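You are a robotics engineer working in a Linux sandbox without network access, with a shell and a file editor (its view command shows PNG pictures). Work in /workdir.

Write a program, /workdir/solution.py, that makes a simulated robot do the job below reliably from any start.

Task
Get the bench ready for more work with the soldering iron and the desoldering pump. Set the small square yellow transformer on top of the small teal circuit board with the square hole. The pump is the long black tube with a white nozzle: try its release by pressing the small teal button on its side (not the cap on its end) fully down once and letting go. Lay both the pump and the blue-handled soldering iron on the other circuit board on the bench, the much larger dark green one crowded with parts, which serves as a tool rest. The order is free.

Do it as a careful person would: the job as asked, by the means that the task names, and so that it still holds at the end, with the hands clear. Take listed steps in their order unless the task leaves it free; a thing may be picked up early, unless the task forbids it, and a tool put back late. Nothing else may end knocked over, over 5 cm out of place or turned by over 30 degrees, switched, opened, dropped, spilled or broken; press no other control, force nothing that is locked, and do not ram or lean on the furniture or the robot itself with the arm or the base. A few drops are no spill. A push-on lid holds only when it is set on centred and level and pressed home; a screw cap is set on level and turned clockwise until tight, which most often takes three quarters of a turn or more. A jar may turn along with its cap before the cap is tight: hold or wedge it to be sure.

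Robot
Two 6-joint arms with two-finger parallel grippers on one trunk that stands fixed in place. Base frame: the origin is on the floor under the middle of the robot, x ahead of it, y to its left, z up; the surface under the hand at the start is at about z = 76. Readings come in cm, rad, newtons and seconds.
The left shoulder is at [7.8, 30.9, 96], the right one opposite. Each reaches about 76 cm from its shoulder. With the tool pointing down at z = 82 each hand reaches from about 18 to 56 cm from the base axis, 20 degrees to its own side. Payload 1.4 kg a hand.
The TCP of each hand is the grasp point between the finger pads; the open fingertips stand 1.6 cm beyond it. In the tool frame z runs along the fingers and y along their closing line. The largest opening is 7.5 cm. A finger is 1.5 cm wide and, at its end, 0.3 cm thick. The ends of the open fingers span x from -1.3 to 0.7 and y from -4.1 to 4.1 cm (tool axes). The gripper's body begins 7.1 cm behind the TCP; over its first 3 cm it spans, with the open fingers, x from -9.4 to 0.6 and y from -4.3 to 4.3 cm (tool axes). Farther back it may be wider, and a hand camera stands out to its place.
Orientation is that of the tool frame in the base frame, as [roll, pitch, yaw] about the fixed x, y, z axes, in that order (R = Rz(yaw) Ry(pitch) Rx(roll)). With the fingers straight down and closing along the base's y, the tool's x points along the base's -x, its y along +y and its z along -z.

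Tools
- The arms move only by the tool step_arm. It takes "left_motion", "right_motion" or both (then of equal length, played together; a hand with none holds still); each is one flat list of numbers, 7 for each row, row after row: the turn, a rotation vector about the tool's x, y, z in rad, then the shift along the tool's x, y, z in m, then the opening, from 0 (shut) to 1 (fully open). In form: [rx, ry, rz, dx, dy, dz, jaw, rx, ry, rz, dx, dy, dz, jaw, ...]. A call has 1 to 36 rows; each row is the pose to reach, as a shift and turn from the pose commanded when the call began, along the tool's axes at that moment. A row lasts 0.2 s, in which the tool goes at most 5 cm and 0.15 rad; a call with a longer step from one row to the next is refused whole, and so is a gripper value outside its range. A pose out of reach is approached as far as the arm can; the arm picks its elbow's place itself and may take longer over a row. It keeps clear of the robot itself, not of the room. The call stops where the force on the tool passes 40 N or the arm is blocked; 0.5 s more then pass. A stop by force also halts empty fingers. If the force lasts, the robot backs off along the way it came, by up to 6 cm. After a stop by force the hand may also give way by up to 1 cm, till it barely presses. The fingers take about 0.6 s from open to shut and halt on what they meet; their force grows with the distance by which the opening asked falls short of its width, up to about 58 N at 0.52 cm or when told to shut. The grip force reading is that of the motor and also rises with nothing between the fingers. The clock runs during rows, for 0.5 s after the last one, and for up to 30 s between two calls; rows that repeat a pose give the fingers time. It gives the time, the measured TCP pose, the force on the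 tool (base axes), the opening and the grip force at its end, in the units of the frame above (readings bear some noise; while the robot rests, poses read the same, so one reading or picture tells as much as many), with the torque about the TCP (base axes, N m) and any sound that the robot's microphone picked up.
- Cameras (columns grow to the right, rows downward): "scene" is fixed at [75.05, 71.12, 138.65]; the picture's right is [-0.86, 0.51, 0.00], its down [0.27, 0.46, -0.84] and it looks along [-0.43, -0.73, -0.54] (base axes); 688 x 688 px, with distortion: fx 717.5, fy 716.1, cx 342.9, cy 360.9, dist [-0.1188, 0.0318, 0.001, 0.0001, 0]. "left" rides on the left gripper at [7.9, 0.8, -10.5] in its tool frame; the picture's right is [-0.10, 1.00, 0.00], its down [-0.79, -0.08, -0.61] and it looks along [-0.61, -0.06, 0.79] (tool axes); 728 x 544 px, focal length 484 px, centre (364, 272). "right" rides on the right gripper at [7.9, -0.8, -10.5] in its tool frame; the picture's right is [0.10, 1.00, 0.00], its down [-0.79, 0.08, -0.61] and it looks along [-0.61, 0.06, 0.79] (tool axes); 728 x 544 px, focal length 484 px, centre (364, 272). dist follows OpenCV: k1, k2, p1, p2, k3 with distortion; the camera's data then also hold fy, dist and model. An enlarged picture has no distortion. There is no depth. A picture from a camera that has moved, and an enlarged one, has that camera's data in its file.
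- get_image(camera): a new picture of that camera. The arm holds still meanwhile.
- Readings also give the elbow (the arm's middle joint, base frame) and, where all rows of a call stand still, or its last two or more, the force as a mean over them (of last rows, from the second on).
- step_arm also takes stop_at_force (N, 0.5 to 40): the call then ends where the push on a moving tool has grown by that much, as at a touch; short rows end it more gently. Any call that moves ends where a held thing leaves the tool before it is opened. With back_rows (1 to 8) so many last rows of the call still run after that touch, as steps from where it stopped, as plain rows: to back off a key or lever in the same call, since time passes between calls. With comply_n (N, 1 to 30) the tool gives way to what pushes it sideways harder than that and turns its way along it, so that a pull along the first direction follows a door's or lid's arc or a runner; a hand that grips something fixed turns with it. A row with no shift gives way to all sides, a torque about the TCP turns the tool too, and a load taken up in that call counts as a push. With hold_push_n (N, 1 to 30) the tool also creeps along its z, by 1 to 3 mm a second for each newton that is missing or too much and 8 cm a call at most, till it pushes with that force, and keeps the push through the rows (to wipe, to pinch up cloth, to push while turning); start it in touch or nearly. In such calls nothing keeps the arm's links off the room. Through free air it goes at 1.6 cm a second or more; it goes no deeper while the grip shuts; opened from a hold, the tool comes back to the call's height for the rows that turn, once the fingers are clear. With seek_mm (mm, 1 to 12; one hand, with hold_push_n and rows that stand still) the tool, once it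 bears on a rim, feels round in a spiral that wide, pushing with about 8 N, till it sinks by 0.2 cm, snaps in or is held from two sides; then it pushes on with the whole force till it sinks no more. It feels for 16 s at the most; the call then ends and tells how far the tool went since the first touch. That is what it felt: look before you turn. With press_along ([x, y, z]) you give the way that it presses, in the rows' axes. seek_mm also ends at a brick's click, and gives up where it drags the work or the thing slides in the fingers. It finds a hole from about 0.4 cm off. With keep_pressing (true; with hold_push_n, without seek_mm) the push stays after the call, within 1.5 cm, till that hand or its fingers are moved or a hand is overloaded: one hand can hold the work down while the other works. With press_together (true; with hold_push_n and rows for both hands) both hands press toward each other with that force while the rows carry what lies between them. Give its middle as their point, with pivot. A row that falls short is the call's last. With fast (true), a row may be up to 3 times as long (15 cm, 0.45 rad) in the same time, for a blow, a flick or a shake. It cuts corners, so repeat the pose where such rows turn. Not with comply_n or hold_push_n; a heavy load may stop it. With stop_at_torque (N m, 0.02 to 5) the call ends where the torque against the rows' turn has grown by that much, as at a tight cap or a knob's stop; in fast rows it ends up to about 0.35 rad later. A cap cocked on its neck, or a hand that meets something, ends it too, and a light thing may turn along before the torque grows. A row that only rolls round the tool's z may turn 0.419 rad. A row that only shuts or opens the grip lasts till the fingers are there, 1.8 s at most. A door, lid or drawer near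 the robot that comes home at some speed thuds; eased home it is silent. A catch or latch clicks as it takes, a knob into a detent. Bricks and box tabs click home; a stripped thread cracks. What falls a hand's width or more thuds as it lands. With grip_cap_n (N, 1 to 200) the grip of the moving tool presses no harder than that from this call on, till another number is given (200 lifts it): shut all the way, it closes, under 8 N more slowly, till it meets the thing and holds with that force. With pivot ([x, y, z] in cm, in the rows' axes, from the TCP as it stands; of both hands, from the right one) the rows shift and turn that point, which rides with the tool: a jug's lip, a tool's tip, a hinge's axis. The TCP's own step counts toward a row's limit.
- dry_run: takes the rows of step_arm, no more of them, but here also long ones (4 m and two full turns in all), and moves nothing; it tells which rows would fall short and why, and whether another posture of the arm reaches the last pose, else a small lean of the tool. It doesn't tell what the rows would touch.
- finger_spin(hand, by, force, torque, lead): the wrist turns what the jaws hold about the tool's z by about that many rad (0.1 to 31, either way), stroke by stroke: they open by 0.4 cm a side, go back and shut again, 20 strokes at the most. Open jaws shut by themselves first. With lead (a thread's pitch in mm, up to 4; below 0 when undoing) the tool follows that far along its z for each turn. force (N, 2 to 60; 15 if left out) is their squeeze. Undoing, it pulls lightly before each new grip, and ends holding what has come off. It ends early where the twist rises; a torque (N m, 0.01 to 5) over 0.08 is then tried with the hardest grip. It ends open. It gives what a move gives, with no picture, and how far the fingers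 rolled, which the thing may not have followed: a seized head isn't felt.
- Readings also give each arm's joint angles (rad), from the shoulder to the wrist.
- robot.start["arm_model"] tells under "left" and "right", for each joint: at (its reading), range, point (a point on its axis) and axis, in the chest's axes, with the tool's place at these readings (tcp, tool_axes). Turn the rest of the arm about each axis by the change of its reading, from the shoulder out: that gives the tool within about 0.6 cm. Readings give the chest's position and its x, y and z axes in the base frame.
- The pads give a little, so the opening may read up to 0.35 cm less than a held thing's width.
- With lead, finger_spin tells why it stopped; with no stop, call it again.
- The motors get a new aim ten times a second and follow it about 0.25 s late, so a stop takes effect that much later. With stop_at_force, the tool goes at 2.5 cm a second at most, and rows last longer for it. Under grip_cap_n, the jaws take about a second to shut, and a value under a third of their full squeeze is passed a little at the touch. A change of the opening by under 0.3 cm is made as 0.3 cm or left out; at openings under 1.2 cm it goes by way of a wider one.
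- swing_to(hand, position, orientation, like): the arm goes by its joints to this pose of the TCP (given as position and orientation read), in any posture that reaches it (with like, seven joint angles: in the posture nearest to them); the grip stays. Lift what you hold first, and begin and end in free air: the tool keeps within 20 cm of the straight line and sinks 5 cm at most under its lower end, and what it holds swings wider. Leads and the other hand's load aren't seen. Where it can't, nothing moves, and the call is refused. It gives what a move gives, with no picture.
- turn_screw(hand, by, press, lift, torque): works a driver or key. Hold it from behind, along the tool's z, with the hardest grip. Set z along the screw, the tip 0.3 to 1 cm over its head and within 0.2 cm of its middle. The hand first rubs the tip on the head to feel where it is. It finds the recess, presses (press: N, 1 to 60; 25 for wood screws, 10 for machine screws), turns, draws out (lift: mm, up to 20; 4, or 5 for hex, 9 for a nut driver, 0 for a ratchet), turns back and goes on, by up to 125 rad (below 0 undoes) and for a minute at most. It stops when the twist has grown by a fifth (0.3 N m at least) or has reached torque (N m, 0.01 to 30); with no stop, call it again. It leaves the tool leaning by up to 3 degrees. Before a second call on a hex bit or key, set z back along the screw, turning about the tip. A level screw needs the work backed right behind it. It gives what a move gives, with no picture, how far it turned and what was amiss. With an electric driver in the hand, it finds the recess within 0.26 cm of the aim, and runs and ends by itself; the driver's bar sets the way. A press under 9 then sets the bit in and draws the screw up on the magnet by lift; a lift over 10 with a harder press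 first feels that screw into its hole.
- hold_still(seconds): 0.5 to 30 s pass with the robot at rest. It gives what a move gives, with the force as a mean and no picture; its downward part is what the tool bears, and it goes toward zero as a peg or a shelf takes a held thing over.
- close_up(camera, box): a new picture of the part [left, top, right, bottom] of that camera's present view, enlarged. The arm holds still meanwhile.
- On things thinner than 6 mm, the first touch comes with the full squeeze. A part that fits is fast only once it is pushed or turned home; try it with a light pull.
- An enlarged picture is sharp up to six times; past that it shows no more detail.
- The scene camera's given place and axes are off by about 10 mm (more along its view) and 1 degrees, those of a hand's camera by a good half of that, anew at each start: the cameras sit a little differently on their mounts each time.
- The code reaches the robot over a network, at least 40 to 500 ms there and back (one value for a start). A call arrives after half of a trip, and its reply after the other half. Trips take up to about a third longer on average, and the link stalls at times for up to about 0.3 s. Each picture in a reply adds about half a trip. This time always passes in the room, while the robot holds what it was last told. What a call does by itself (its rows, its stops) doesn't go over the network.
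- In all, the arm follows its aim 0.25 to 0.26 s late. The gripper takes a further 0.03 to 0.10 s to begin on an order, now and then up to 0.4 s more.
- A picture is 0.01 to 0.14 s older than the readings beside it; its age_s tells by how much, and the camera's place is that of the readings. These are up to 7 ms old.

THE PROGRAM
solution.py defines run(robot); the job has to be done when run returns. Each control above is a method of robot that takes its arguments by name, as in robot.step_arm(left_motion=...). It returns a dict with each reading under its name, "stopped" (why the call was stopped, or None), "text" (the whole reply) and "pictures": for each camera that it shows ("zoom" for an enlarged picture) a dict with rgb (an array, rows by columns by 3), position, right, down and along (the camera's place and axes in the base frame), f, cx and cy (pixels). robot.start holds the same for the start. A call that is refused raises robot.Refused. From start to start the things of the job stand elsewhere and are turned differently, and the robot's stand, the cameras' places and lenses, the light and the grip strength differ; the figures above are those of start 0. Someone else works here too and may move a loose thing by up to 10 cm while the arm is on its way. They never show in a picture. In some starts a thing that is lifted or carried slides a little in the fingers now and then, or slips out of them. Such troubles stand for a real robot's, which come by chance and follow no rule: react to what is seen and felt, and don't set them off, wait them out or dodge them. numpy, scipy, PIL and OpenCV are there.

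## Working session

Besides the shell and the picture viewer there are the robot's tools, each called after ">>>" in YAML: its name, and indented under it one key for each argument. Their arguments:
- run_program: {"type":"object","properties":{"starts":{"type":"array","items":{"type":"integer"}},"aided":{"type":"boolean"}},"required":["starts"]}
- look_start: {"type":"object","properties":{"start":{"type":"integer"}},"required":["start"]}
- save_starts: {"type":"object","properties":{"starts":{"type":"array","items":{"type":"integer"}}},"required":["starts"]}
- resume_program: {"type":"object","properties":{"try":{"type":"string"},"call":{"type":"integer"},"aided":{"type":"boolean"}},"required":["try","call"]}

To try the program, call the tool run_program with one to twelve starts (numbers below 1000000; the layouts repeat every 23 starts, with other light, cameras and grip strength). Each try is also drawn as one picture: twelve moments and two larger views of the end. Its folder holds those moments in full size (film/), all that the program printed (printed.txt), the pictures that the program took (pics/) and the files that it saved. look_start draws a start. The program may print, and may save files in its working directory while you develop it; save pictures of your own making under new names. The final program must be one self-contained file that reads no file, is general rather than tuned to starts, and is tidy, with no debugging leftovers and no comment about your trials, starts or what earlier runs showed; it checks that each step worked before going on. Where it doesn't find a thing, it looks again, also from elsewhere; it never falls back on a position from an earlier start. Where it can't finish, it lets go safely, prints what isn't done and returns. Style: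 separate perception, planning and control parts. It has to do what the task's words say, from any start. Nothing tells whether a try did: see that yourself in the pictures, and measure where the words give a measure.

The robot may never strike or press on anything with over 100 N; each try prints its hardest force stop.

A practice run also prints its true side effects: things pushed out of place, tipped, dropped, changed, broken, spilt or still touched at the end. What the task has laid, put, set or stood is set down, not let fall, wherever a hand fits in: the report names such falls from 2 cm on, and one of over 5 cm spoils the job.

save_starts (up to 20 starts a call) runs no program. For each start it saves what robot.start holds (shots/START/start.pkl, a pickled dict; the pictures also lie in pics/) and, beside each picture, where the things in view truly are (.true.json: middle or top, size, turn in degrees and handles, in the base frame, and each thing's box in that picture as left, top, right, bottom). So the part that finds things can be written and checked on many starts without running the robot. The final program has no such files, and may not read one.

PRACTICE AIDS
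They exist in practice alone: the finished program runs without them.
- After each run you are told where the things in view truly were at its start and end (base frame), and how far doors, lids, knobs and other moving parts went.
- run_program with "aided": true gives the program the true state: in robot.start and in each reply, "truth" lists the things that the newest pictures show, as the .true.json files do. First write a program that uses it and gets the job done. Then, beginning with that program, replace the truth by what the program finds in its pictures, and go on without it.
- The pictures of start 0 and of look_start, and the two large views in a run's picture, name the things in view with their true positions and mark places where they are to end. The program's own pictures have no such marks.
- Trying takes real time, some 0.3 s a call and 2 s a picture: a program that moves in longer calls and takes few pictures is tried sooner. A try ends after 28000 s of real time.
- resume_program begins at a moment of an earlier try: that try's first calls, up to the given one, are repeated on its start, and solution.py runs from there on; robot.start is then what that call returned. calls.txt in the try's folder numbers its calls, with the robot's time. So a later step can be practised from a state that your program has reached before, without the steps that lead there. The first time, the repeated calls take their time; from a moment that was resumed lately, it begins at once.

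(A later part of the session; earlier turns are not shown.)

```bash
cd /workdir; cat src/60_task.py; cat dev/wrap.py dev/mk.sh
```

```text
# ----------------------------------------------------------------------------------------------
# The job
# ----------------------------------------------------------------------------------------------

# Poses of the left hand (x, y, z, and yaw, pitch, roll in degrees); the right one mirrors them.
REST = (26, 34, 96, 0, 0, 0)
SURVEY = [(30, 12, 95, 0, 0, 0), (38, 5, 90, -10, 5, 0), (50, 12, 87, -15, 22, 0), (38, 14, 87, -75, 0, 0),
          (40, 12, 86, 0, 5, -35), (40, 18, 84, 0, 0, 15), (40, 20, 88, 60, 0, 0), (32, 24, 86, -10, -18, 0), REST]
GRIP_FORCE = {IRON: 35, PUMP: 40, TRANSFORMER: 20}
BUTTON_FORCE = 50
# The opening that the fingers read with the button fully down between them.
PRESSED_WIDTH = (2.19, 2.36)
MOST_SLANT = 36 * DEG
DETOUR_COST = 2.5
TRIES = 12
SEARCHES = 2


def stance(hand, x, y, z, yaw, pitch, roll):
    return tool_pose((x, SIDE[hand] * y, z), SIDE[hand] * yaw * DEG, pitch * DEG, SIDE[hand] * roll * DEG)


class Job:
    def __init__(self, robot):
        readings = dict(robot.start)
        self.failures = (StepFailed, robot.Refused)
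        self.arms = {hand: Arm(robot, readings, hand) for hand in HANDS}
        self.models = {hand: arm.model for hand, arm in self.arms.items()}
        self.places, self.sights = {}, {}
        self.tries, self.searches = dict.fromkeys(GOALS, TRIES), dict.fromkeys(SIZE, SEARCHES)
        self.detours = dict.fromkeys(GOALS, 0)
        self.in_place = dict.fromkeys(GOALS, False)
        self.pressed = False

    # Looking

    def rest(self, hand):
        arm, pose = self.arms[hand], stance(hand, *REST)
        if separation(arm.pose, pose)[0] > 5:
            arm.travel(pose)

    def use(self, hand):
        """This hand's arm, with the other one out of its way."""
        self.rest(OTHER[hand])
        return self.arms[hand]

    def look_from(self, hand, poses):
        arm, sights = self.use(hand), []
        for pose in poses:
            arm.travel(pose)
            arm.open(FULL_OPENING)
            sights.append(arm.look())
        return sights

    def survey(self):
        return [sight for hand in HANDS for sight in self.look_from(hand, [stance(hand, *pose) for pose in SURVEY])]

    def prepare(self):
        sights = self.survey()
        calibrate(self.models, [sight.view for sight in sights])
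        for name in SIZE:
            self.note(name, sights, least=0.1)

    def note(self, name, sights, least=LEAST_SCORE):
        """Keeps the thing's pose if these views show it. Tells whether they do."""
        pose = BoardMap(name, sights).find(least) if name in SURFACE else find_thing(name, sights, self.places, least)
        if pose is not None:
            self.places[name], self.sights[name] = pose, sights
        return pose is not None

    def locate(self, name):
        """Finds the thing afresh from close by, searching the bench if need be."""
        for attempt, twist in enumerate((0, 20, -20, 35, -35) if self.searches[name] > 0 else ()):
            if name in self.places:
                target = self.places[name][:3, 3]
                hand = "left" if target[1] > 0 else "right"
                turns, distance = (np.array([-50, 0, 50]) + twist) * DEG, 22 + SIZE[name][0] / 3 + attempt
                sights = self.look_from(hand, plan_vantages(self.models[hand], target, distance, turns))
                if self.note(name, sights):
                    if norm(self.places[name][:3, 3] - target) < 3:
                        return
                    continue
                if attempt == 0 and self.note(name, sights, least=0.1):
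                    continue
            self.note(name, self.survey(), least=0.1)
        self.searches[name] -= 1
        raise StepFailed(f"the {name} is not to be found")

    def is_done(self, name):
        """Looks whether the thing lies on its board with nothing left to do to it."""
        self.in_place[name] = False
        self.locate(GOALS[name])
        self.locate(name)
        self.in_place[name] = is_in_place(name, self.places)
        return self.in_place[name] and (self.pressed or name != PUMP)

    def order(self):
        """The iron goes first and draws its cord away, unless the cord would drag the pump along by its cap."""
        if self.attempt(self.locate, PUMP) and cord_hooks_cap(self.sights[PUMP], self.places[PUMP]):
            return PUMP, IRON, TRANSFORMER
        return IRON, PUMP, TRANSFORMER

    # Handling

    def plan(self, handling):
        """The cost of a handling, with the cord's place in mind, and the hand and grip for it."""
        name = handling.name
        spots = {along: cost + 12 * cord_share(self.sights[name], name, self.places[name], along)
                 for along, cost in handling.spots.items()}
        with suppress(StepFailed):
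            return plan_grasp(self.models, replace(handling, spots=spots), self.places)
        return np.inf, None, None

    def straddle(self, arm, handling, grip):
        """Brings the fingers down on both sides of the thing, looking on the way. Returns the grip that they have."""
        name, width = handling.name, handling.width
        hover = plan_rise(arm.model, grip.on(self.places[name]))
        arm.travel(plan_rise(arm.model, hover, TRAVEL_HEIGHT + 3))
        arm.move(hover, step=1.0)
        arm.open(FULL_OPENING)
        self.confirm(name, arm.look())
        arm.open(width + APPROACH_GAP)
        arm.move(backed(grip.on(self.places[name]), HOVER), grip.on(self.places[name]), step=0.7)
        arm.settle(grip.on(self.places[name]), 0.25)
        self.confirm(name, arm.look(), near=True)
        arm.open(width + 0.7)
        grip = grip.deepest(name, width + 0.4)
        arm.settle(grip.on(self.places[name]), 0.12)
        return grip

    def confirm(self, name, sight, near=False):
        """Makes sure that the thing still lies where the hand is about to take it."""
        pose = track_thing(name, sight, self.places[name])
        if pose is not None:
            self.places[name] = pose
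        elif not (near and shows_body(name, sight, self.places[name])):
            self.note(name, [sight])
            raise StepFailed(f"the {name} is no longer where it was seen")

    @staticmethod
    def feel(arm, name):
        if abs(arm.width - GRIP_WIDTH[name] + 0.15) > 0.6:
            raise StepFailed(f"the fingers are {arm.width:.1f} cm apart and do not hold the {name}")

    def lift(self, arm, name, grip):
        arm.shut(GRIP_FORCE[name])
        self.feel(arm, name)
        arm.load, self.in_place[name] = (name, grip), False
        rise = BENCH_Z + CARRY_HEIGHT + SIZE[name][2] / 2 - self.places[name][2, 3]
        arm.move(moved(grip.on(self.places[name]), rise * UP), step=0.8)
        self.feel(arm, name)

    def set_down(self, arm, handling):
        """Carries the load low over the bench to one of its goals and lowers it until it is borne."""
        name, grip = arm.load
        tool, board = plan_set_down(arm.model, handling, grip)[1], GOALS[name]
        on_board = lies_on(tool, board, self.places[board])
        self.use(arm.hand).move(moved(tool, (CARRY_HEIGHT - on_board * SURFACE[board]) * UP), step=1.6)
        self.feel(arm, name)
        pose = track_board(board, self.sights[board], arm.look(), self.places[board]) if on_board else None
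        if pose is not None and separation(pose, self.places[board])[0] > 1.5:
            self.places[board] = pose
            raise StepFailed(f"the {board} is no longer where it was seen")
        arm.move(moved(tool, (2.0 if on_board else 0.8) * UP), step=0.7)
        if not arm.lower(4.0):
            raise StepFailed(f"nothing bears the {name}")
        self.follow_load(arm)
        arm.let_go()

    def parking(self, name, roll=0.0):
        return parking(name, self.places, self.sights[name] + self.sights[GOALS[name]], roll)

    def follow_load(self, arm):
        """Expects the thing that this hand has carried right under the hand."""
        name, grip = arm.load
        self.places[name] = levelled(arm.pose @ inverse(grip.pose))
        self.places[name][2, 3] = min(self.places[name][2, 3], BENCH_Z + 2.5)

    def press(self, arm):
        """Squeezes the release button down once and lets it go."""
        arm.shut(BUTTON_FORCE)
        self.pressed = PRESSED_WIDTH[0] < arm.width < PRESSED_WIDTH[1]
        arm.let_go(BUTTON_SPAN)
        if not self.pressed:
            raise StepFailed("the fingers did not get the button down")

    def advance(self, name):
        """Does the next thing that this one needs, or first lays it down more handily if it lies awkwardly for that."""
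        to_press = name == PUMP and not self.pressed
        slant = button_slant(self.places[name]) if to_press else 0.0
        handling = squeezing(self.places) if to_press else laying(name, self.places)
        plan = self.plan(handling) if abs(slant) < MOST_SLANT else (np.inf, None, None)
        if plan[0] > DETOUR_COST:
            detour = self.parking(name, -slant)
            other = self.plan(detour)
            if plan[0] > other[0] + DETOUR_COST * 3 ** self.detours[name]:
                handling, plan = detour, other
                self.detours[name] += 1
        cost, hand, grip = plan
        if cost == np.inf:
            raise StepFailed(f"there is no way to grasp the {name}")
        arm = self.use(hand)
        grip = self.straddle(arm, handling, grip)
        if handling.goals:
            self.lift(arm, name, grip)
            self.set_down(arm, handling)
        else:
            self.press(arm)

    def free_hands(self):
        """Takes the empty hands away, and sets down on the bench what a hand still holds."""
        for arm in self.arms.values():
            if arm.load and arm.holds and not self.attempt(self.set_down, arm, self.parking(arm.load[0])) and arm.holds:
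                self.attempt(arm.lower, arm.pose[2, 3] - BENCH_Z)
            if arm.load:
                self.follow_load(arm)
            if arm.opening < FULL_OPENING:
                self.attempt(arm.let_go)
            self.attempt(self.rest, arm.hand)
            self.attempt(arm.open, FULL_OPENING)

    def attempt(self, step, *arguments):
        try:
            step(*arguments)
        except self.failures as trouble:
            print(f"Trouble: {trouble}")
            return False
        return True

    # The whole

    def see_to(self, name):
        """Looks at the thing and brings it to its board until it lies there. Tells whether it was left alone."""
        tries = self.tries[name]
        while self.tries[name] >= 0:
            try:
                if self.is_done(name) or self.tries[name] == 0:
                    break
                self.bring(name)
            except self.failures as trouble:
                print(f"Trouble: {trouble}")
                self.free_hands()
            self.tries[name] -= 1
        return self.tries[name] == tries

    def work(self):
        if self.attempt(self.prepare) or self.attempt(self.prepare):
            order = self.order()
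            while not all([self.see_to(name) for name in order]):
                pass
        self.free_hands()
        left = [f"the {name} is not on the {board}" for name, board in GOALS.items() if not self.in_place[name]]
        left += [] if self.pressed else ["the pump's release is not tried"]
        print("Not done: " + "; ".join(left) if left else "The job is done.")


def run(robot):
    Job(robot).work()


# ---- practice only ----
import pickle, time, traceback
np.set_printoptions(precision=2, suppress=True, linewidth=220)
_LOGF = open('log.txt', 'w')
def log(*a):
    builtins.print(*a, file=_LOGF, flush=True)
class _Spy:
    def __init__(s, robot):
        s.r = robot; s.start = robot.start; s.Refused = robot.Refused; s.n = 0; s.calls = []; s.last = robot.start; s.truth = {}
        s.note(robot.start)
    def note(s, rep):
        for t in rep.get('truth') or []: s.truth[t['name']] = t
    def get_image(s, camera):
        rep = s.r.get_image(camera=camera); s.n += 1; s.note(rep)
        rep['pictures'][camera]['n'] = s.n
        s.calls.append(dict(n=s.n, cam=camera, pic={k: v for k, v in rep['pictures'][camera].items() if k != 'rgb'}, state={k: v for k, v in s.last.items() if k not in ('pictures', 'truth', 'arm_model')}, truth=dict(s.truth)))
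        log(f'   [{s.n}] picture {camera}')
        cv2.imwrite(f'v{s.n:03d}.jpg', rep['pictures'][camera]['rgb'][..., ::-1], [cv2.IMWRITE_JPEG_QUALITY, 98, cv2.IMWRITE_JPEG_SAMPLING_FACTOR, cv2.IMWRITE_JPEG_SAMPLING_FACTOR_444])
        return rep
    def step_arm(s, **kw):
        rep = s.r.step_arm(**kw); s.n += 1; s.last = rep; s.note(rep)
        for h in HANDS:
            if h + '_motion' in kw:
                m = kw[h + '_motion']
                log(f"   [{s.n}] t{rep['time']:.0f} {h[0]} rows{len(m)//7} jaw{m[-1]*7.5:.1f}", {k: v for k, v in kw.items() if 'motion' not in k} or '', np.array(rep[h + '_position']), 'F', np.array(rep[h + '_ft_force']), 'w', rep[h + '_width'], rep[h + '_gripper_force'], rep['stopped'] or '', rep.get('sound') or '', 'OOR' if 'out of reach' in rep['text'] else '')
                if kw.get('grip_cap_n') == BUTTON_FORCE: log(s.n, 'SQUEEZE', rep[h + '_width'], rep[h + '_gripper_force'], {k: v for k, v in s.truth.get('pump release button', {}).items() if k not in ('name', 'box', 'size')})
        s.calls.append(dict(n=s.n, text=rep['text'][:1500], truth=dict(s.truth)))
        return rep
    def __getattr__(s, k):
        f = getattr(s.r, k)
        def g(**kw):
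            s.n += 1; rep = f(**kw); s.note(rep); s.last = rep; log(f'   [{s.n}]', k, rep['time'], rep['stopped']); return rep
        return g
_MODELS = {}
_cal = calibrate
def calibrate(models, views):
    t = time.process_time(); _cal(models, views); _MODELS.update(models)
    log('calibrated', round(time.process_time() - t, 1), *[m.offsets / DEG for m in models.values()])
_run = run
def run(robot):
    global SPY
    SPY = _Spy(robot)
    try:
        _run(SPY)
    except Exception:
        log(traceback.format_exc()); print(traceback.format_exc()[-200:])
    pickle.dump(dict(start={k: v for k, v in robot.start.items() if k != 'pictures'}, calls=SPY.calls, cal={h: (m.offsets, m.softness, m.base_shift, m.mount_error) for h, m in _MODELS.items()}), open('log.pkl', 'wb'))
    log('cpu', time.process_time())
_NAMES={IRON:'soldering iron',PUMP:'desoldering pump',TRANSFORMER:'small transformer',GREEN_BOARD:'wide green scrap board',TEAL_BOARD:'power circuit board'}
def _f(v):
    if isinstance(v, np.ndarray) and v.shape == (4, 4):
        return f'({v[0,3]:.2f},{v[1,3]:.2f},{v[2,3]:.2f}|y{yaw_of(v[:3,0])/DEG:.0f} e{np.arcsin(v[2,0])/DEG:.0f} r{np.arctan2(v[2,1],v[2,2])/DEG:.0f})'
    if isinstance(v, np.ndarray) and v.ndim == 1: return f'{v[0]:.1f}..{v[-1]:.1f}#{len(v)}' if len(v) else '-'
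    if isinstance(v, Grip): return f'G({v.along:.1f},{v.facing/DEG:.0f},{v.pitch/DEG:.0f},{v.roll/DEG:.0f})'
    if isinstance(v, (tuple, list)): return '[' + ' '.join(map(_f, v)) + ']'
    if isinstance(v, float): return f'{v:.2f}'
    return str(v)
_SC = []
_bo = best_of
def best_of(c, l):
    _SC[:] = sorted([round(float(x[0]), 2) for x in c])[::-1][:1]; return _bo(c, l)
_depth = [0]
def _roll():
    T = SPY.truth
    if 'pump release button' not in T: return None
    z = -np.array(T['pump release button']['axis']); y = T['desoldering pump']['yaw'] * DEG
    return round(np.arctan2(z[0] * np.sin(y) - z[1] * np.cos(y), z[2]) / DEG)
def _trace(owner, name, extra=None):
    f = getattr(owner, name) if owner else globals()[name]
    def g(*a, **k):
        _depth[0] += 1; t = time.process_time()
        try: r = f(*a, **k)
        finally: _depth[0] -= 1
        if _depth[0] == 0:
            n = next((x for x in a if isinstance(x, str) and x in _NAMES), PUMP if 'pump' in name else None)
            tr = SPY.truth.get(_NAMES.get(n)) if 'plan' not in name else None
            log(f'{SPY.n} {name}', n or '', _f(r), extra(a, r) if extra else '', _SC if 'plan' not in name else '', ('true', tr['centre'], tr['yaw'], *([_roll()] if n == PUMP else [])) if tr else '', f'{time.process_time()-t:.1f}s')
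        return r
    if owner: setattr(owner, name, g)
    else: globals()[name] = g
for _n in ('plan_grasp', 'plan_set_down', 'track_thing', 'is_in_place', 'track_board', 'cord_passes'): _trace(None, _n)
_trace(Job, 'note', lambda a, r: _f(a[0].places.get(a[1])))
_trace(Arm, 'settle'); _trace(Arm, 'lower', lambda a, r: _f(a[0].pose))
import builtins
_np = [0]
def print(*a):
    log(SPY.n, 'PRINT', *a); _np[0] += 1
    if 'rouble' not in str(a[0]): builtins.print(SPY.n, f'({_np[0]-1} troubles)', *a)
_mv = Arm.move
def _move(self, *poses, **k):
    _mv(self, *poses, **k); log('   [ miss', self.pose[:3,3]-poses[-1][:3,3], 'lead', (self.aim-self.angles)/DEG)
Arm.move = _move
#!/bin/bash
cd /workdir; cat src/[0-9]*.py "$@" dev/wrap.py > solution.py; python -m py_compile solution.py
```

```bash
cd /workdir; cat src/30_find.py
```

```text
# ----------------------------------------------------------------------------------------------
# Perception: the things. A thing's pose has its x axis along its length.
# ----------------------------------------------------------------------------------------------

IRON, PUMP, TRANSFORMER = "soldering iron", "desoldering pump", "transformer"
GREEN_BOARD, TEAL_BOARD = "green board", "teal board"
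SIZE = {IRON: np.array([21.8, 2.6, 2.2]), PUMP: np.array([20.0, 2.2, 2.2]),
        TRANSFORMER: np.array([3.0, 2.9, 1.3]), GREEN_BOARD: np.array([21.0, 17.0, 1.5]),
        TEAL_BOARD: np.array([11.5, 10.0, 1.7])}
GOALS = {IRON: GREEN_BOARD, PUMP: GREEN_BOARD, TRANSFORMER: TEAL_BOARD}
SURFACE = {GREEN_BOARD: 0.3, TEAL_BOARD: 1.7}
HOLE_MIDDLE = np.array([-1.6, 2.0, 0.85])
# The pump's x points to its nozzle and its z along the button; the iron's x points to its tip.
CAP, BUTTON, NOZZLE = np.array([-9.0, 0, 0]), np.array([-2.92, 0, 1.3]), np.array([9.25, 0, 0])
PUMP_MARKS = [(CAP, "teal", 0.6, 2.6), (BUTTON, "teal", 0.1, 1.3), (NOZZLE, "white", 0.25, 2.0)]
ON_ITS_SIDE = 112 * DEG
TUBE = np.array(list(itertools.product(np.linspace(-1.5, 7, 12), (-0.7, -0.25, 0.25, 0.7), [0.0])))
FAN = np.array([level_pose((0, 0, 0), yaw * DEG) for yaw in range(0, 360, 3)])
# Rings round the iron's blue handle: place, radius, and how far to each side they are seen as blue.
HANDLE_RINGS = [(-8.0, 0.62, 1.05), (-7.0, 0.68, 1.5), (-2.0, 0.82, 1.5), (-1.0, 0.83, 1.05)]
WHEEL = np.array([-6.0, 0, 0.7])
IRON_RISE = 4 * DEG
WORK_RADIUS = 78.0
CORNERS = np.array(list(itertools.product((-0.5, 0.5), repeat=3)))


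@dataclass
class Blob:
    middle: np.ndarray
    area: float
    outline: np.ndarray
    cut: np.ndarray


class Colours:
    """A view's colour masks and their blobs. The hand's own grey gives the white balance."""

    def __init__(self, view):
        self.view, self.found = view, {}
        hand = np.median(view.rgb[cv2.dilate(view.free, np.ones((51, 51), np.uint8)) == 0][::7], axis=0) + 1
        gains = np.clip(hand[1] / hand, 0.8, 1.1).astype(np.float32)
        red, green, blue = (cv2.GaussianBlur(view.rgb.astype(np.float32), (0, 0), 0.9) * gains).transpose(2, 0, 1)
        self.grey = (red + green + blue) / 3
        yellow = (red > 0.83 * green) & (red < 1.08 * green) & (green > 70) & (green > 1.07 * blue) & (red > blue)
        pale = (green > 125) & (red > 0.8 * green) & (red < 1.15 * green)
        masks = {
            "greenish": (green > 1.14 * red + 3) & (blue < 1.15 * green) & (blue > 0.7 * green),
            "teal": (green > np.maximum(1.7 * red, red + 50)) & (blue < 1.2 * green) & (blue > 0.93 * green),
            "shiny": (green > 100) & (green > red) & (blue > 0.82 * green) & (blue < 1.03 * green),
            "white": (green > 130) & (red > 0.85 * green) & (blue > 0.8 * green),
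            "blue": (blue > 1.35 * green) & (blue > 1.7 * red) & (blue > 70),
            "yellow": yellow,
            "pale": pale,
            "cream": pale | yellow,
            "deep yellow": yellow & (green > 1.17 * blue),
            "dark": (green < 135) & (red < 1.02 * blue + 1) & (red > 0.85 * green - 2) & (blue < 1.3 * green + 3),
            "bench": (red > 1.08 * blue) & (red > 0.93 * green),
        }
        masks["ground"] = (masks["greenish"] | masks["bench"]) & ~masks["dark"]
        self.masks = {colour: mask & view.free for colour, mask in masks.items()}

    @cached_property
    def ground_distance(self):
        """How many pixels each pixel lies from the bench and the boards; less than 0 on them."""
        ground = cv2.morphologyEx(self.masks["ground"], cv2.MORPH_OPEN, disc(1))
        outside, inside = (np.minimum(cv2.distanceTransform(mask, cv2.DIST_L2, 5), 99) for mask in (1 - ground, ground))
        return outside - inside

    def blobs(self, colour, close=0, open_=1):
        if (colour, close, open_) not in self.found:
            mask = cv2.morphologyEx(self.masks[colour], cv2.MORPH_CLOSE, disc(close))
            mask = cv2.morphologyEx(mask, cv2.MORPH_OPEN, disc(open_)) & self.view.free
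            inner = cv2.erode(self.view.free, disc(2), borderValue=0)
            blobs = []
            for contour in cv2.findContours(mask, cv2.RETR_LIST, cv2.CHAIN_APPROX_NONE)[0]:
                moments, outline = cv2.moments(contour), contour[:, 0]
                if moments["m00"] > 8 and cv2.contourArea(contour, True) < 0:
                    middle = np.array([moments["m10"], moments["m01"]]) / moments["m00"]
                    cut = inner[outline[:, 1], outline[:, 0]] == 0
                    blobs.append(Blob(middle, moments["m00"] + len(outline) / 2, outline.astype(float), cut))
            self.found[colour, close, open_] = blobs
        return self.found[colour, close, open_]

    def pixel_size(self, point):
        return max(transform(inverse(self.view.camera), point)[2], 1.0) / self.view.focal

    def sized(self, blobs, z, least, most):
        """The blobs that would be of this area (cm2) on the level z, with their places there."""
        places = [self.view.on_level(blob.middle, z) for blob in blobs]
        return [(blob, place) for blob, place in zip(blobs, places)
                if least < blob.area * self.pixel_size(place) ** 2 < most
                and norm(place - self.view.eye) < 55 and norm(place[:2]) < WORK_RADIUS]


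def share(sights, colour, points, unseen=0.0):
    """The share of the points in view that have this colour; it tends to `unseen` if few are in view."""
    hits, seen = unseen, 1.0
    for sight in sights:
        pixels = sight.view.project(points)
        hits = hits + sample(sight.masks[colour], pixels).sum(axis=-1)
        seen = seen + sample(sight.view.free, pixels).sum(axis=-1)
    return hits / seen


def strip(start, end, across):
    """Points on two lines beside a thing's axis, in its own frame."""
    return np.vstack([np.linspace([start, side, 0], [end, side, 0], 12) for side in (-across, across)])


def nudged(pose, change):
    """The pose shifted along the base's axes, turned about z, tipped, and rolled about its length."""
    across = unit(np.cross(UP, pose[:3, 0]))
    rotation = turn(UP * change[3]) @ turn(across * change[4]) @ pose[:3, :3] @ turn([change[5], 0, 0])
    return pose_of(pose[:3, 3] + change[:3], rotation)


def refine(guess, spread, misses):
    """The pose near `guess` that makes `misses` least; `spread` tells how far it may be off."""
    def weighed(change):
        miss = misses(nudged(guess, change * spread))
        return np.r_[miss * np.sqrt(2 / (1 + np.hypot(1, miss))), change]

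    return nudged(guess, least_squares(weighed, np.zeros(6), max_nfev=30).x * spread)


def outline_misses(sight, blobs, points):
    """How far (cm) the points' outline lies from that of the blobs, in each of 16 directions."""
    outline, cut = np.vstack([b.outline for b in blobs]), np.concatenate([b.cut for b in blobs])
    slant = yaw_of(np.linalg.svd(outline - outline.mean(axis=0), full_matrices=False)[2][0])
    angles = slant + np.arange(16) * np.pi / 8
    directions = np.array([np.cos(angles), np.sin(angles)])
    extents = outline @ directions
    misses = (sight.view.project(points) @ directions).max(axis=0) - extents.max(axis=0) - 0.5
    hidden = (cut[:, None] & (extents > extents.max(axis=0) - 2)).any(axis=0)
    return np.where(hidden, np.minimum(misses, 0), misses) * sight.pixel_size(points.mean(axis=0))


def best_of(candidates, least):
    score, pose = max(candidates, key=lambda candidate: candidate[0], default=(-np.inf, None))
    return pose if score >= least else None


def distinct(poses, distance, angle):
    kept = []
    for pose in poses:
        if all(norm(pose[:3, 3] - other[:3, 3]) > distance or norm(pose[:3, 0] - other[:3, 0]) > angle
               for other in kept):
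            kept.append(pose)
    return kept


def pump_marks(sights, pose, gate):
    """The blobs that show the cap, the button and the nozzle of a pump near this pose."""
    marks = []
    for sight, (index, (spot, colour, least, most)) in itertools.product(sights, enumerate(PUMP_MARKS)):
        point = transform(pose, spot * [1, 1, 0 if gate > BUTTON[2] else 1])
        size, pixel = sight.pixel_size(point), sight.view.project(point)
        blobs = [b for b in sight.blobs(colour) if least < b.area * size ** 2 < most and b.cut.mean() < 0.1]
        blob = min(blobs, key=lambda b: norm(b.middle - pixel), default=None)
        if blob and norm(blob.middle - pixel) * size < gate:
            marks.append((index, sight, blob.middle, size))
    return marks


def guess_pump(sights, z):
    """Poses that lay the tube through two of its marks, or from its nozzle along something black."""
    guesses = []
    for sight, roll in itertools.product(sights, (0, -ON_ITS_SIDE, ON_ITS_SIDE)):
        rolled = pose_of(rotation=turn([roll, 0, 0]))
        spots = transform(rolled, [CAP, BUTTON, NOZZLE])
        seen = [[place for _, place in sight.sized(sight.blobs(colour), z + spot[2], least, most)]
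                for spot, (_, colour, least, most) in zip(spots, PUMP_MARKS)]
        poses = []
        for i, j in itertools.combinations(range(3), 2):
            span = spots[j] - spots[i]
            poses += [level_pose(a, yaw_of(b - a) - yaw_of(span)) @ pose_of(-spots[i]) @ rolled
                      for a, b in itertools.product(seen[i], seen[j])
                      if abs(norm(b - a) - norm(span)) < 0.8 + 0.07 * norm(span)]
        for nozzle in seen[2] if roll == 0 else []:
            fan = pose_of(nozzle) @ FAN @ pose_of(-NOZZLE, turn([np.pi, 0, 0]))
            poses.append(fan[share([sight], "dark", transform_all(fan, TUBE)).argmax()])
        guesses += [(share([sight], "dark", transform(levelled(pose), TUBE)), pose) for pose in poses]
    guesses = [pose for black, pose in guesses if black > 0.5]
    guesses.sort(key=lambda pose: share(sights, "ground", transform(levelled(pose), TUBE), 1.0) - 0.02 * pose[2, 2])
    return distinct(guesses, 0.7, 0.07)[:12]


def tube_misses(sight, pose):
    """How far (cm) the tube would stand out over the bench or a board, at some places along it."""
    axis = transform(pose, np.linspace([-1.5, 0, 0], [6.5, 0, 0], 5))
    pixels = sight.view.project(axis)
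    room = sample(sight.ground_distance, pixels, 99) * [sight.pixel_size(point) for point in axis]
    return np.maximum(0, 1.0 - room)


def button_exposure(sights, pose):
    """In about how many of the views the button of a pump in this pose would show."""
    button = transform(pose, [BUTTON])
    return sum(np.clip(0.7 + 2 * unit(sight.view.eye - button[0]) @ pose[:3, 2], 0, 1)
               for sight in sights if sight.view.shows(button)[0])


def fit_pump(sights, guess, spread):
    """How well (about 0 to 1) a pump near the guess explains the views, and its pose."""
    def misses(pose):
        return np.concatenate([(sight.view.project(transform(pose, PUMP_MARKS[index][0])) - pixel) * size / 0.06
                               for index, sight, pixel, size in marks] + [tube_misses(s, pose) / 0.15 for s in sights])

    wanted = min(0.6 * len(sights), 1.8)
    sights = [sight for sight in sights if sight.view.shows(transform(guess, TUBE)).any()]
    if not sights:
        return 0.0, guess
    pose = guess
    for gate in (1.9, 0.5):
        marks = pump_marks(sights, pose, gate)
        pose = refine(guess, spread, misses)
    marks = pump_marks(sights, pose, 0.4)
    kinds = {mark[0] for mark in marks}
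    if 1 not in kinds and button_exposure(sights, pose) > 1.0:
        pose = min(pose, with_roll(pose, -ON_ITS_SIDE), with_roll(pose, ON_ITS_SIDE), key=partial(button_exposure, sights))
    in_view = sum(sight.view.shows(transform(pose, [CAP, BUTTON, NOZZLE])).sum() for sight in sights)
    marked = 0.1 * len(kinds) + 0.3 * len(marks) / max(in_view, 3)
    tube = with_roll(pose, 0)
    black, ground = (share(sights, colour, transform(tube, TUBE)) for colour in ("dark", "ground"))
    guard = share(sights, "ground", transform(tube, strip(-8, -3.5, 0.1)))
    around = min(share(sights, "ground", transform(tube, side), 0.2) for side in np.split(strip(-8, 7, 1.9), 2))
    views = sum(sight.view.shows(transform(pose, TUBE)).mean() for sight in sights)
    doubt = 3 * ground + 0.7 * guard + max(0, 0.2 - around) + 0.4 * max(0, wanted - views)
    return marked + 0.6 * black - doubt - 0.2, pose


def iron_likeness(sights, poses):
    """For each pose, how much the colours along it are those of the iron (1 at best)."""
    def part(colour, points, unseen):
        return share(sights, colour, transform_all(poses, points), unseen)

    blue = part("blue", strip(-7.6, -1.4, 0.25) + 0.35 * UP, 0.0)
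    grip = part("dark", strip(-0.4, 3.0, 0.35) + 0.4 * UP, 0.6)
    shaft = 1 - part("bench", strip(5.5, 9.0, 0.1), 0.3) - part("greenish", strip(5.5, 9.0, 0.1), 0.0)
    wheel = 1 - part("blue", WHEEL + strip(-0.25, 0.25, 0.3), 0.5)
    return 0.7 * blue + 0.45 * grip + 0.15 * shaft + 0.15 * wheel - 0.4


def guess_iron(sights, z):
    guesses = []
    for sight in sights:
        for _, place in sight.sized(sight.blobs("blue", close=2), z, 2.5, 22):
            poses = np.array([level_pose(place + ahead * heading(yaw), yaw)
                              for yaw in np.arange(0, 360, 6) * DEG for ahead in (2.5, 3.5, 4.5, 6.0)])
            likeness = iron_likeness([sight], poses)
            guesses.append((likeness.max(), poses[likeness.argmax()]))
    guesses.sort(key=lambda guess: -guess[0])
    poses = distinct([guess for likeness, guess in guesses if likeness > 0.45], 1.5, 0.3)[:5]
    reverse = level_pose((HANDLE_RINGS[0][0] + HANDLE_RINGS[-1][0], 0, 0), np.pi)
    return [nudged(pose @ way, [0, 0, 0, 0, -IRON_RISE, 0]) for pose in poses for way in (np.eye(4), reverse)]


def handle_points(pose, eye):
    """The part of the blue handle's surface that faces a camera at `eye`."""
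    towards = transform(inverse(pose), eye)
    return transform(pose, [(x, radius * np.cos(angle), radius * np.sin(angle)) for x, radius, arc in HANDLE_RINGS
                            for angle in np.arctan2(towards[2], towards[1]) + np.linspace(-arc, arc, 13)])


def handle_blobs(sight, pose):
    """The blue blobs that lie along the handle of an iron near this pose."""
    axis = transform(pose, strip(HANDLE_RINGS[0][0], HANDLE_RINGS[-1][0], 0))
    size, pixels = sight.pixel_size(axis.mean(axis=0)), sight.view.project(axis)
    blobs = [b for b in sight.blobs("blue", close=2)
             if b.area * size ** 2 > 0.5 and norm(pixels - b.middle).min() * size < 1.3]
    return blobs if sum(b.area for b in blobs) * size ** 2 > 2.5 else []


def fit_iron(sights, guess, spread):
    """How well (about 0 to 1) an iron near the guess explains the views, and its pose."""
    def misses(pose):
        return np.concatenate([outline_misses(s, blobs, handle_points(pose, s.view.eye)) for s, blobs in shown]) / 0.1

    shown = [(sight, blobs) for sight in sights for blobs in [handle_blobs(sight, guess)] if blobs]
    if not shown:
        return 0.0, guess
    pose = refine(guess, spread, misses)
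    return iron_likeness(sights, pose[None])[0] - 0.1 * np.mean(np.minimum(abs(misses(pose)), 6)), pose


def transformer_blobs(sight):
    return [blob for colour, close in (("pale", 1), ("yellow", 1), ("deep yellow", 3))
            for blob in sight.blobs(colour, close, open_=5)]


def guess_transformer(sights, z):
    guesses = []
    for sight in sights:
        for blob, place in sight.sized(transformer_blobs(sight), z, 6.0, 19):
            if blob.cut.mean() < 0.15:
                poses = [level_pose(place, yaw) for yaw in np.arange(0, 90, 10) * DEG]
                misses = [outline_misses(sight, [blob], transform(pose, CORNERS * SIZE[TRANSFORMER])) for pose in poses]
                guesses.append(poses[np.std(misses, axis=1).argmin()])
    return distinct(guesses, 0.7, 2.0)


def pin_contrast(sights, pose):
    """How striped the picture is beyond the two ends of the transformer, where its pins would be."""
    contrasts = [0.0]
    for sight, end in itertools.product(sights, (-1, 1)):
        spots = [[[end * x, y, -0.1] for y in np.linspace(-1.1, 1.1, 34)] for x in np.linspace(1.7, 2.5, 7)]
        pixels = sight.view.project(transform(pose, spots))
        body = cv2.convexHull(sight.view.project(transform(pose, CORNERS * SIZE[TRANSFORMER])).astype(np.float32))
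        clear = [cv2.pointPolygonTest(body, tuple(line[17]), True) < -1 for line in pixels]
        grey = np.log(sample(sight.grey, pixels) + 20)[clear & sight.view.shows(transform(pose, spots)).all(axis=1)]
        if len(grey):
            ripple = abs(2 * grey[:, 4:-4] - grey[:, :-8] - grey[:, 8:])
            contrasts.append(np.median(ripple, axis=1).max())
    return max(contrasts)


def fit_transformer(sights, guess, spread):
    """How well (about 0 to 1) a transformer near the guess explains the views, and its pose."""
    def outline(sight, blob, pose):
        return outline_misses(sight, [blob], transform(pose, CORNERS * (SIZE[TRANSFORMER] - 0.1)))

    def misses(pose):
        return np.concatenate([outline(sight, blob, pose) for sight, blob in shown.items()]) / 0.08

    shown = {}
    for sight in sights:
        size, pixel = sight.pixel_size(guess[:3, 3]), sight.view.project(guess[:3, 3])
        blobs = [b for b in transformer_blobs(sight)
                 if norm(b.middle - pixel) * size < 1.8 and 4 < b.area * size ** 2 < 20]
        if blobs:
            shown[sight] = min(blobs, key=lambda blob: abs(outline(sight, blob, guess).mean()))
    if not shown:
        return 0.0, guess
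    pose = refine(guess, spread, misses)
    cream = share(sights, "cream", transform(pose, strip(-1.0, 1.0, 0.8) + 0.5 * UP))
    yellow = share(sights, "yellow", transform(pose, strip(-0.6, 0.6, 0.3) + 0.5 * UP))
    around = share(sights, "cream", transform(pose, [3.2 * heading(angle) for angle in np.arange(0, 6.2, 0.3)]))
    score = cream - 0.3 * np.mean(np.minimum(abs(misses(pose)), 5)) - max(0, 0.2 - yellow) - 0.3 * around
    score -= 0.2 * (len(shown) < min(2, len(sights)))
    return score, max(pose, pose @ level_pose((0, 0, 0), np.pi / 2), key=lambda turned: pin_contrast(shown, turned))


FINDERS = {IRON: (guess_iron, fit_iron), PUMP: (guess_pump, fit_pump), TRANSFORMER: (guess_transformer, fit_transformer)}
SPREAD = {IRON: np.array([2, 2, 0.5, 0.3, 0.03, 1e-3]), PUMP: np.array([3, 3, 0.5, 0.5, 0.04, 1.5]),
          TRANSFORMER: np.array([1, 1, 0.6, 0.3, 1e-3, 1e-3])}
BENCH_TRUST = {IRON: 0.05, PUMP: 0.3, TRANSFORMER: 0.02}
LEAST_SCORE = 0.35


def lies_on(thing, board_name, board, margin=0.0):
    """Whether the thing's middle is over the board, at least `margin` from its edges."""
    return board_name in SURFACE and all(
        abs(transform(inverse(board), thing[:3, 3])[:2]) < SIZE[board_name][:2] / 2 - margin)


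def find_thing(name, sights, places, least):
    """The thing's pose as these views show it, on the bench or on a board, or None."""
    guess, fit = FINDERS[name]
    guesses = [pose for floor in (0.1, 1.4) for pose in guess(sights, BENCH_Z + floor + SIZE[name][2] / 2)]
    guesses += [places[name]] if name in places else []
    pose = best_of([fit(sights, pose, SPREAD[name]) for pose in guesses], least)
    if pose is not None and pose[2, 3] < BENCH_Z + SIZE[name][2] / 2 + 0.8 and not any(
            lies_on(pose, other, place) for other, place in places.items()):
        lying = moved(pose, (BENCH_Z + 0.1 + SIZE[name][2] / 2 - pose[2, 3]) * UP)
        pose = fit(sights, lying, SPREAD[name] * [1, 1, BENCH_TRUST[name], 1, 1, 1])[1]
    return pose


def track_thing(name, sight, pose):
    """The thing's pose in one view, if it still lies within about a centimetre of `pose`, or None."""
    seen = best_of([FINDERS[name][1]([sight], pose, SPREAD[name] * [0.2, 0.2, 0.03, 0.06, 0.1, 0.2])], 0.2)
    if seen is None or norm(seen[:3, 3] - pose[:3, 3]) > 1.3:
        return None
    turned = yaw_of(seen[:3, 0]) - yaw_of(pose[:3, 0])
    return seen @ level_pose((0, 0, 0), wrap(turned, np.pi / 2) - turned)


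def shows_body(name, sight, pose):
    """Whether a view from too near to show the whole thing has its colour where its middle should be."""
    colour, start, end = {IRON: ("dark", -0.4, 3.0), PUMP: ("dark", 0.0, 6.0), TRANSFORMER: ("cream", -1, 1)}[name]
    return share([sight], colour, transform(with_roll(pose, 0), strip(start, end, 0.35) + 0.4 * UP), 1.0) > 0.5


def cord_share(sights, name, pose, along):
    """How much of the places where the fingers would come down beside the thing is taken by the black cord."""
    side = SIZE[name][1] / 2
    spots = np.vstack([strip(along - 1, along + 1, side + gap) for gap in (0.5, 0.9)])
    steepest = max(sights, key=lambda sight: -abs(unit(sight.view.eye - pose[:3, 3]) @ levelled(pose)[:3, 1]))
    return share([steepest], "dark", transform(levelled(pose), spots))


def clutter(sights, name, pose, spot):
    """How much of the bench round the middle of a spot is taken by black things other than this one."""
    points = transform(spot, np.vstack([strip(-5, 3, across) for across in (0.3, 0.9, 1.5, 2.1, 2.7)]) - 0.7 * UP)
    own = (abs(transform(inverse(levelled(pose)), points)) < SIZE[name] / 2 + 1.5).all(axis=1)
    return share(sights, "dark", points[~own])


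def cord_passes(sights, pose):
    """The places along the lying pump where the cord comes close: on its near or left side, and on the other."""
    along, sides = np.arange(-12, 12, 0.1), []
    axis = transform(pose, along[:, None] * [1, 0, 0])
    for side in np.sign(pose[1, 1] - pose[0, 1]) * np.array([1, -1]):
        dark, seen = 0, 0.5
        for sight in sights:
            line = axis + side * 1.8 * unit(np.cross(sight.view.eye - pose[:3, 3], pose[:3, 0]))
            dark += np.convolve(sample(sight.masks["dark"], sight.view.project(line)), np.ones(15), "same") > 1.5
            seen += sight.view.shows(line)
        sides.append(along[dark / seen > 0.45])
    return sides


def cord_hooks_cap(sights, pose):
    """Whether the cord bends round the pump's rear end, without lying over its tube."""
    near, far = cord_passes(sights, pose)
    return len(near) > 0 and np.median(near) < BUTTON[0] and all(far < BUTTON[0])


def is_in_place(name, places):
    pose, board = places[name], GOALS[name]
    ends = [pose @ pose_of((end * SIZE[name][0], 0, 0)) for end in (-0.33, 0.33)]
    return (lies_on(pose, board, places[board], 2.0) and all(lies_on(end, board, places[board]) for end in ends)
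            and pose[2, 3] > BENCH_Z + SURFACE[board] + SIZE[name][2] / 2 - 0.6)


class BoardMap:
    """A top view of where the pictures show a board and where they show something else."""

    SCALE, CORNER, SPAN, RIM = 2.5, np.array([8.0, -65.0]), (70, 130), 1.5

    def __init__(self, name, sights):
        self.name, self.sights, layers = name, sights, 0
        z = BENCH_Z + SURFACE[name]
        for sight in sights:
            masks = np.dstack([sight.masks[colour] for colour in ("greenish", "shiny", "bench")] + [sight.view.free])
            masks = cv2.blur(masks.astype(np.float32), (5, 5))
            layers = layers + sight.view.from_above(masks, self.CORNER, self.SPAN, self.SCALE, z)
        self.seen = (layers[..., 3] > 0.9).astype(np.float32)
        greenish, shiny, bench = (layers[..., :3] / np.maximum(layers[..., 3:], 0.9)).transpose(2, 0, 1)
        shiny = shiny * cv2.dilate((greenish > 0.3).astype(np.uint8), disc(3 * self.SCALE))
        teal = cv2.morphologyEx(cv2.morphologyEx(shiny, cv2.MORPH_CLOSE, disc(1)), cv2.MORPH_OPEN, disc(4))
        green = cv2.morphologyEx(np.minimum(2 * greenish, 1), cv2.MORPH_CLOSE, disc(4)) * (1 - bench)
        if name == TEAL_BOARD:
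            self.inside, self.outside = teal + np.maximum(teal, green) - 1, 1 - teal - np.maximum(teal, green)
        else:
            self.inside, self.outside = 1.5 * green - 0.5 - 0.5 * bench - teal, 1 - 2 * green * (1 - teal)

    def scores(self, yaw):
        """How well the board fits at this yaw with its middle in each cell, and how much of it is in view."""
        def mean(layer, weights):
            return cv2.filter2D(layer * self.seen, -1, weights / weights.sum(), borderType=cv2.BORDER_CONSTANT)

        steps = np.arange(-40, 41) / self.SCALE
        grid = np.stack(np.meshgrid(steps, steps, indexing="ij"), axis=-1)
        beyond = (abs(grid @ turn([0, 0, yaw])[:2, :2]) - SIZE[self.name][:2] / 2).max(axis=-1)
        body = np.clip(0.5 - beyond * self.SCALE, 0, 1)
        rim = np.clip(0.5 - (beyond - self.RIM) * self.SCALE, 0, 1) - body
        return 0.6 * mean(self.inside, body) + 0.4 * mean(self.outside, rim), 0.6 * mean(1, body) + 0.4 * mean(1, rim)

    def find(self, least):
        """The board's pose, or None."""
        candidates = []
        for yaw in np.arange(0, 180, 2) * DEG:
            scores = self.scores(yaw)[0]
            cell = np.unravel_index(scores.argmax(), scores.shape)
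            position = np.r_[self.CORNER + np.array(cell) / self.SCALE, BENCH_Z + SIZE[self.name][2] / 2]
            candidates.append((scores[cell], level_pose(position, yaw)))
        pose = best_of(candidates, least)
        if pose is None or self.name != TEAL_BOARD:
            return pose
        hole = HOLE_MIDDLE + strip(-0.8, 0.8, 0.8)
        turns = [pose @ level_pose((0, 0, 0), quarter * np.pi / 2) for quarter in range(4)]
        return min(turns, key=lambda turned: sum(share(self.sights, colour, transform(turned, hole), 0.4)
                                                 for colour in ("shiny", "greenish")))


def track_board(name, earlier, sight, pose):
    """The board's pose in one view, by how its pattern has shifted since the earlier views, or None."""
    z = BENCH_Z + SURFACE[name]
    now = flat_features(sight.view, pose[:3, 3], 44, z)
    pairs = np.vstack([pair_features(flat_features(old.view, pose[:3, 3], 28, z), now, 16) for old in earlier])
    pairs = pairs[(abs(transform(inverse(pose), pairs[:, 0])[:, :2]) < SIZE[name][:2] / 2).all(axis=1)]
    if len(pairs) < 10:
        return None
    motion, agreeing = cv2.estimateAffinePartial2D(*pairs[..., :2].transpose(1, 0, 2).copy(), ransacReprojThreshold=0.5)
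    if agreeing.sum() < 10 or abs(norm(motion[:, 0]) - 1) > 0.15:
        return None
    return level_pose([*motion @ pose[[0, 1, 3], 3], pose[2, 3]], yaw_of(motion[:, :2] @ pose[:2, 0]))
```

```bash
cd /workdir; sed -i 's/self.bring(name)/self.advance(name)/' src/60_task.py; cd dev; ./mk.sh; cat sum.py tr.sh; ls /workdir/runs; df -h /workdir | tail -1
```

```text
import sys,glob,pickle,re,numpy as np
for pat in sys.argv[1:]:
  for run in sorted(glob.glob(f'/workdir/runs/{pat}*'),key=lambda r:int(r.split('start')[-1])):
    L=open(run+'/log.txt').read().split('\n')
    print(run.split('/')[-1],' | '.join(re.sub('PRINT |Trouble: |the |; the commanded.*|stopped in ','',l)[:90] for l in L if 'PRINT' in l or 'Error' in l))
    T=pickle.load(open(run+'/log.pkl','rb'))['calls'][-1]['truth']
    if T:
        out=[]
        for a,b in (('soldering iron','wide green scrap board'),('desoldering pump','wide green scrap board'),('small transformer','power circuit board')):
            y=np.radians(T[b]['yaw']); d=np.subtract(T[a]['centre'],T[b]['centre'])
            out.append(f"{a.split()[1][:4]} ({d[0]*np.cos(y)+d[1]*np.sin(y):.1f},{-d[0]*np.sin(y)+d[1]*np.cos(y):.1f},{T[a]['centre'][2]:.1f}) {(T[a]['yaw']-T[b]['yaw']+90)%180-90:.0f}")
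        print('      ',*out,'| notfound',sum(' note ' in l and 'False' in l for l in L),'disagree',sum('track_board' in l and 'None' in l for l in L))
#!/bin/bash
# tr.sh run from to [raw]
python3 - "$@" <<'PY'
import sys,re
run,a,b=sys.argv[1],int(sys.argv[2]),int(sys.argv[3]); raw=len(sys.argv)>4; n=0; prev=[]
for l in open(f'/workdir/runs/{run}/log.txt'):
    m=re.match(r'\s*\[?(\d+)',l)
    if m: n=int(m.group(1))
    if l.strip()=='': continue
    if a<=n<=b and 'miss' not in l and 'is_in_place' not in l and not ('plan_set_down' in l and l.split()[:2]==prev) and (raw or (not l.startswith('   [') and 'settle' not in l)):
        l=re.sub(r"desoldering |soldering |'true', |; the commanded.*| \d+\.\ds$",'',l.rstrip()); print(re.sub(r' +',' ',l)[:150]); prev=l.split()[:2]
PY
003_start0
004_start1
004_start11
004_start5
005_start10
005_start16
005_start18
005_start2
005_start24
005_start3
005_start4
005_start8
006_start0
006_start1
006_start2
006_start8
007_start0
007_start2
008_start2
009_start2
009_start3
009_start9
010_start0
010_start1
010_start10
010_start11
010_start12
010_start4
010_start5
010_start6
010_start7
010_start8
011_start10
011_start11
011_start16
011_start21
011_start5
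011_start7
/dev/vda        252G  3.6G   78G   5% /
```

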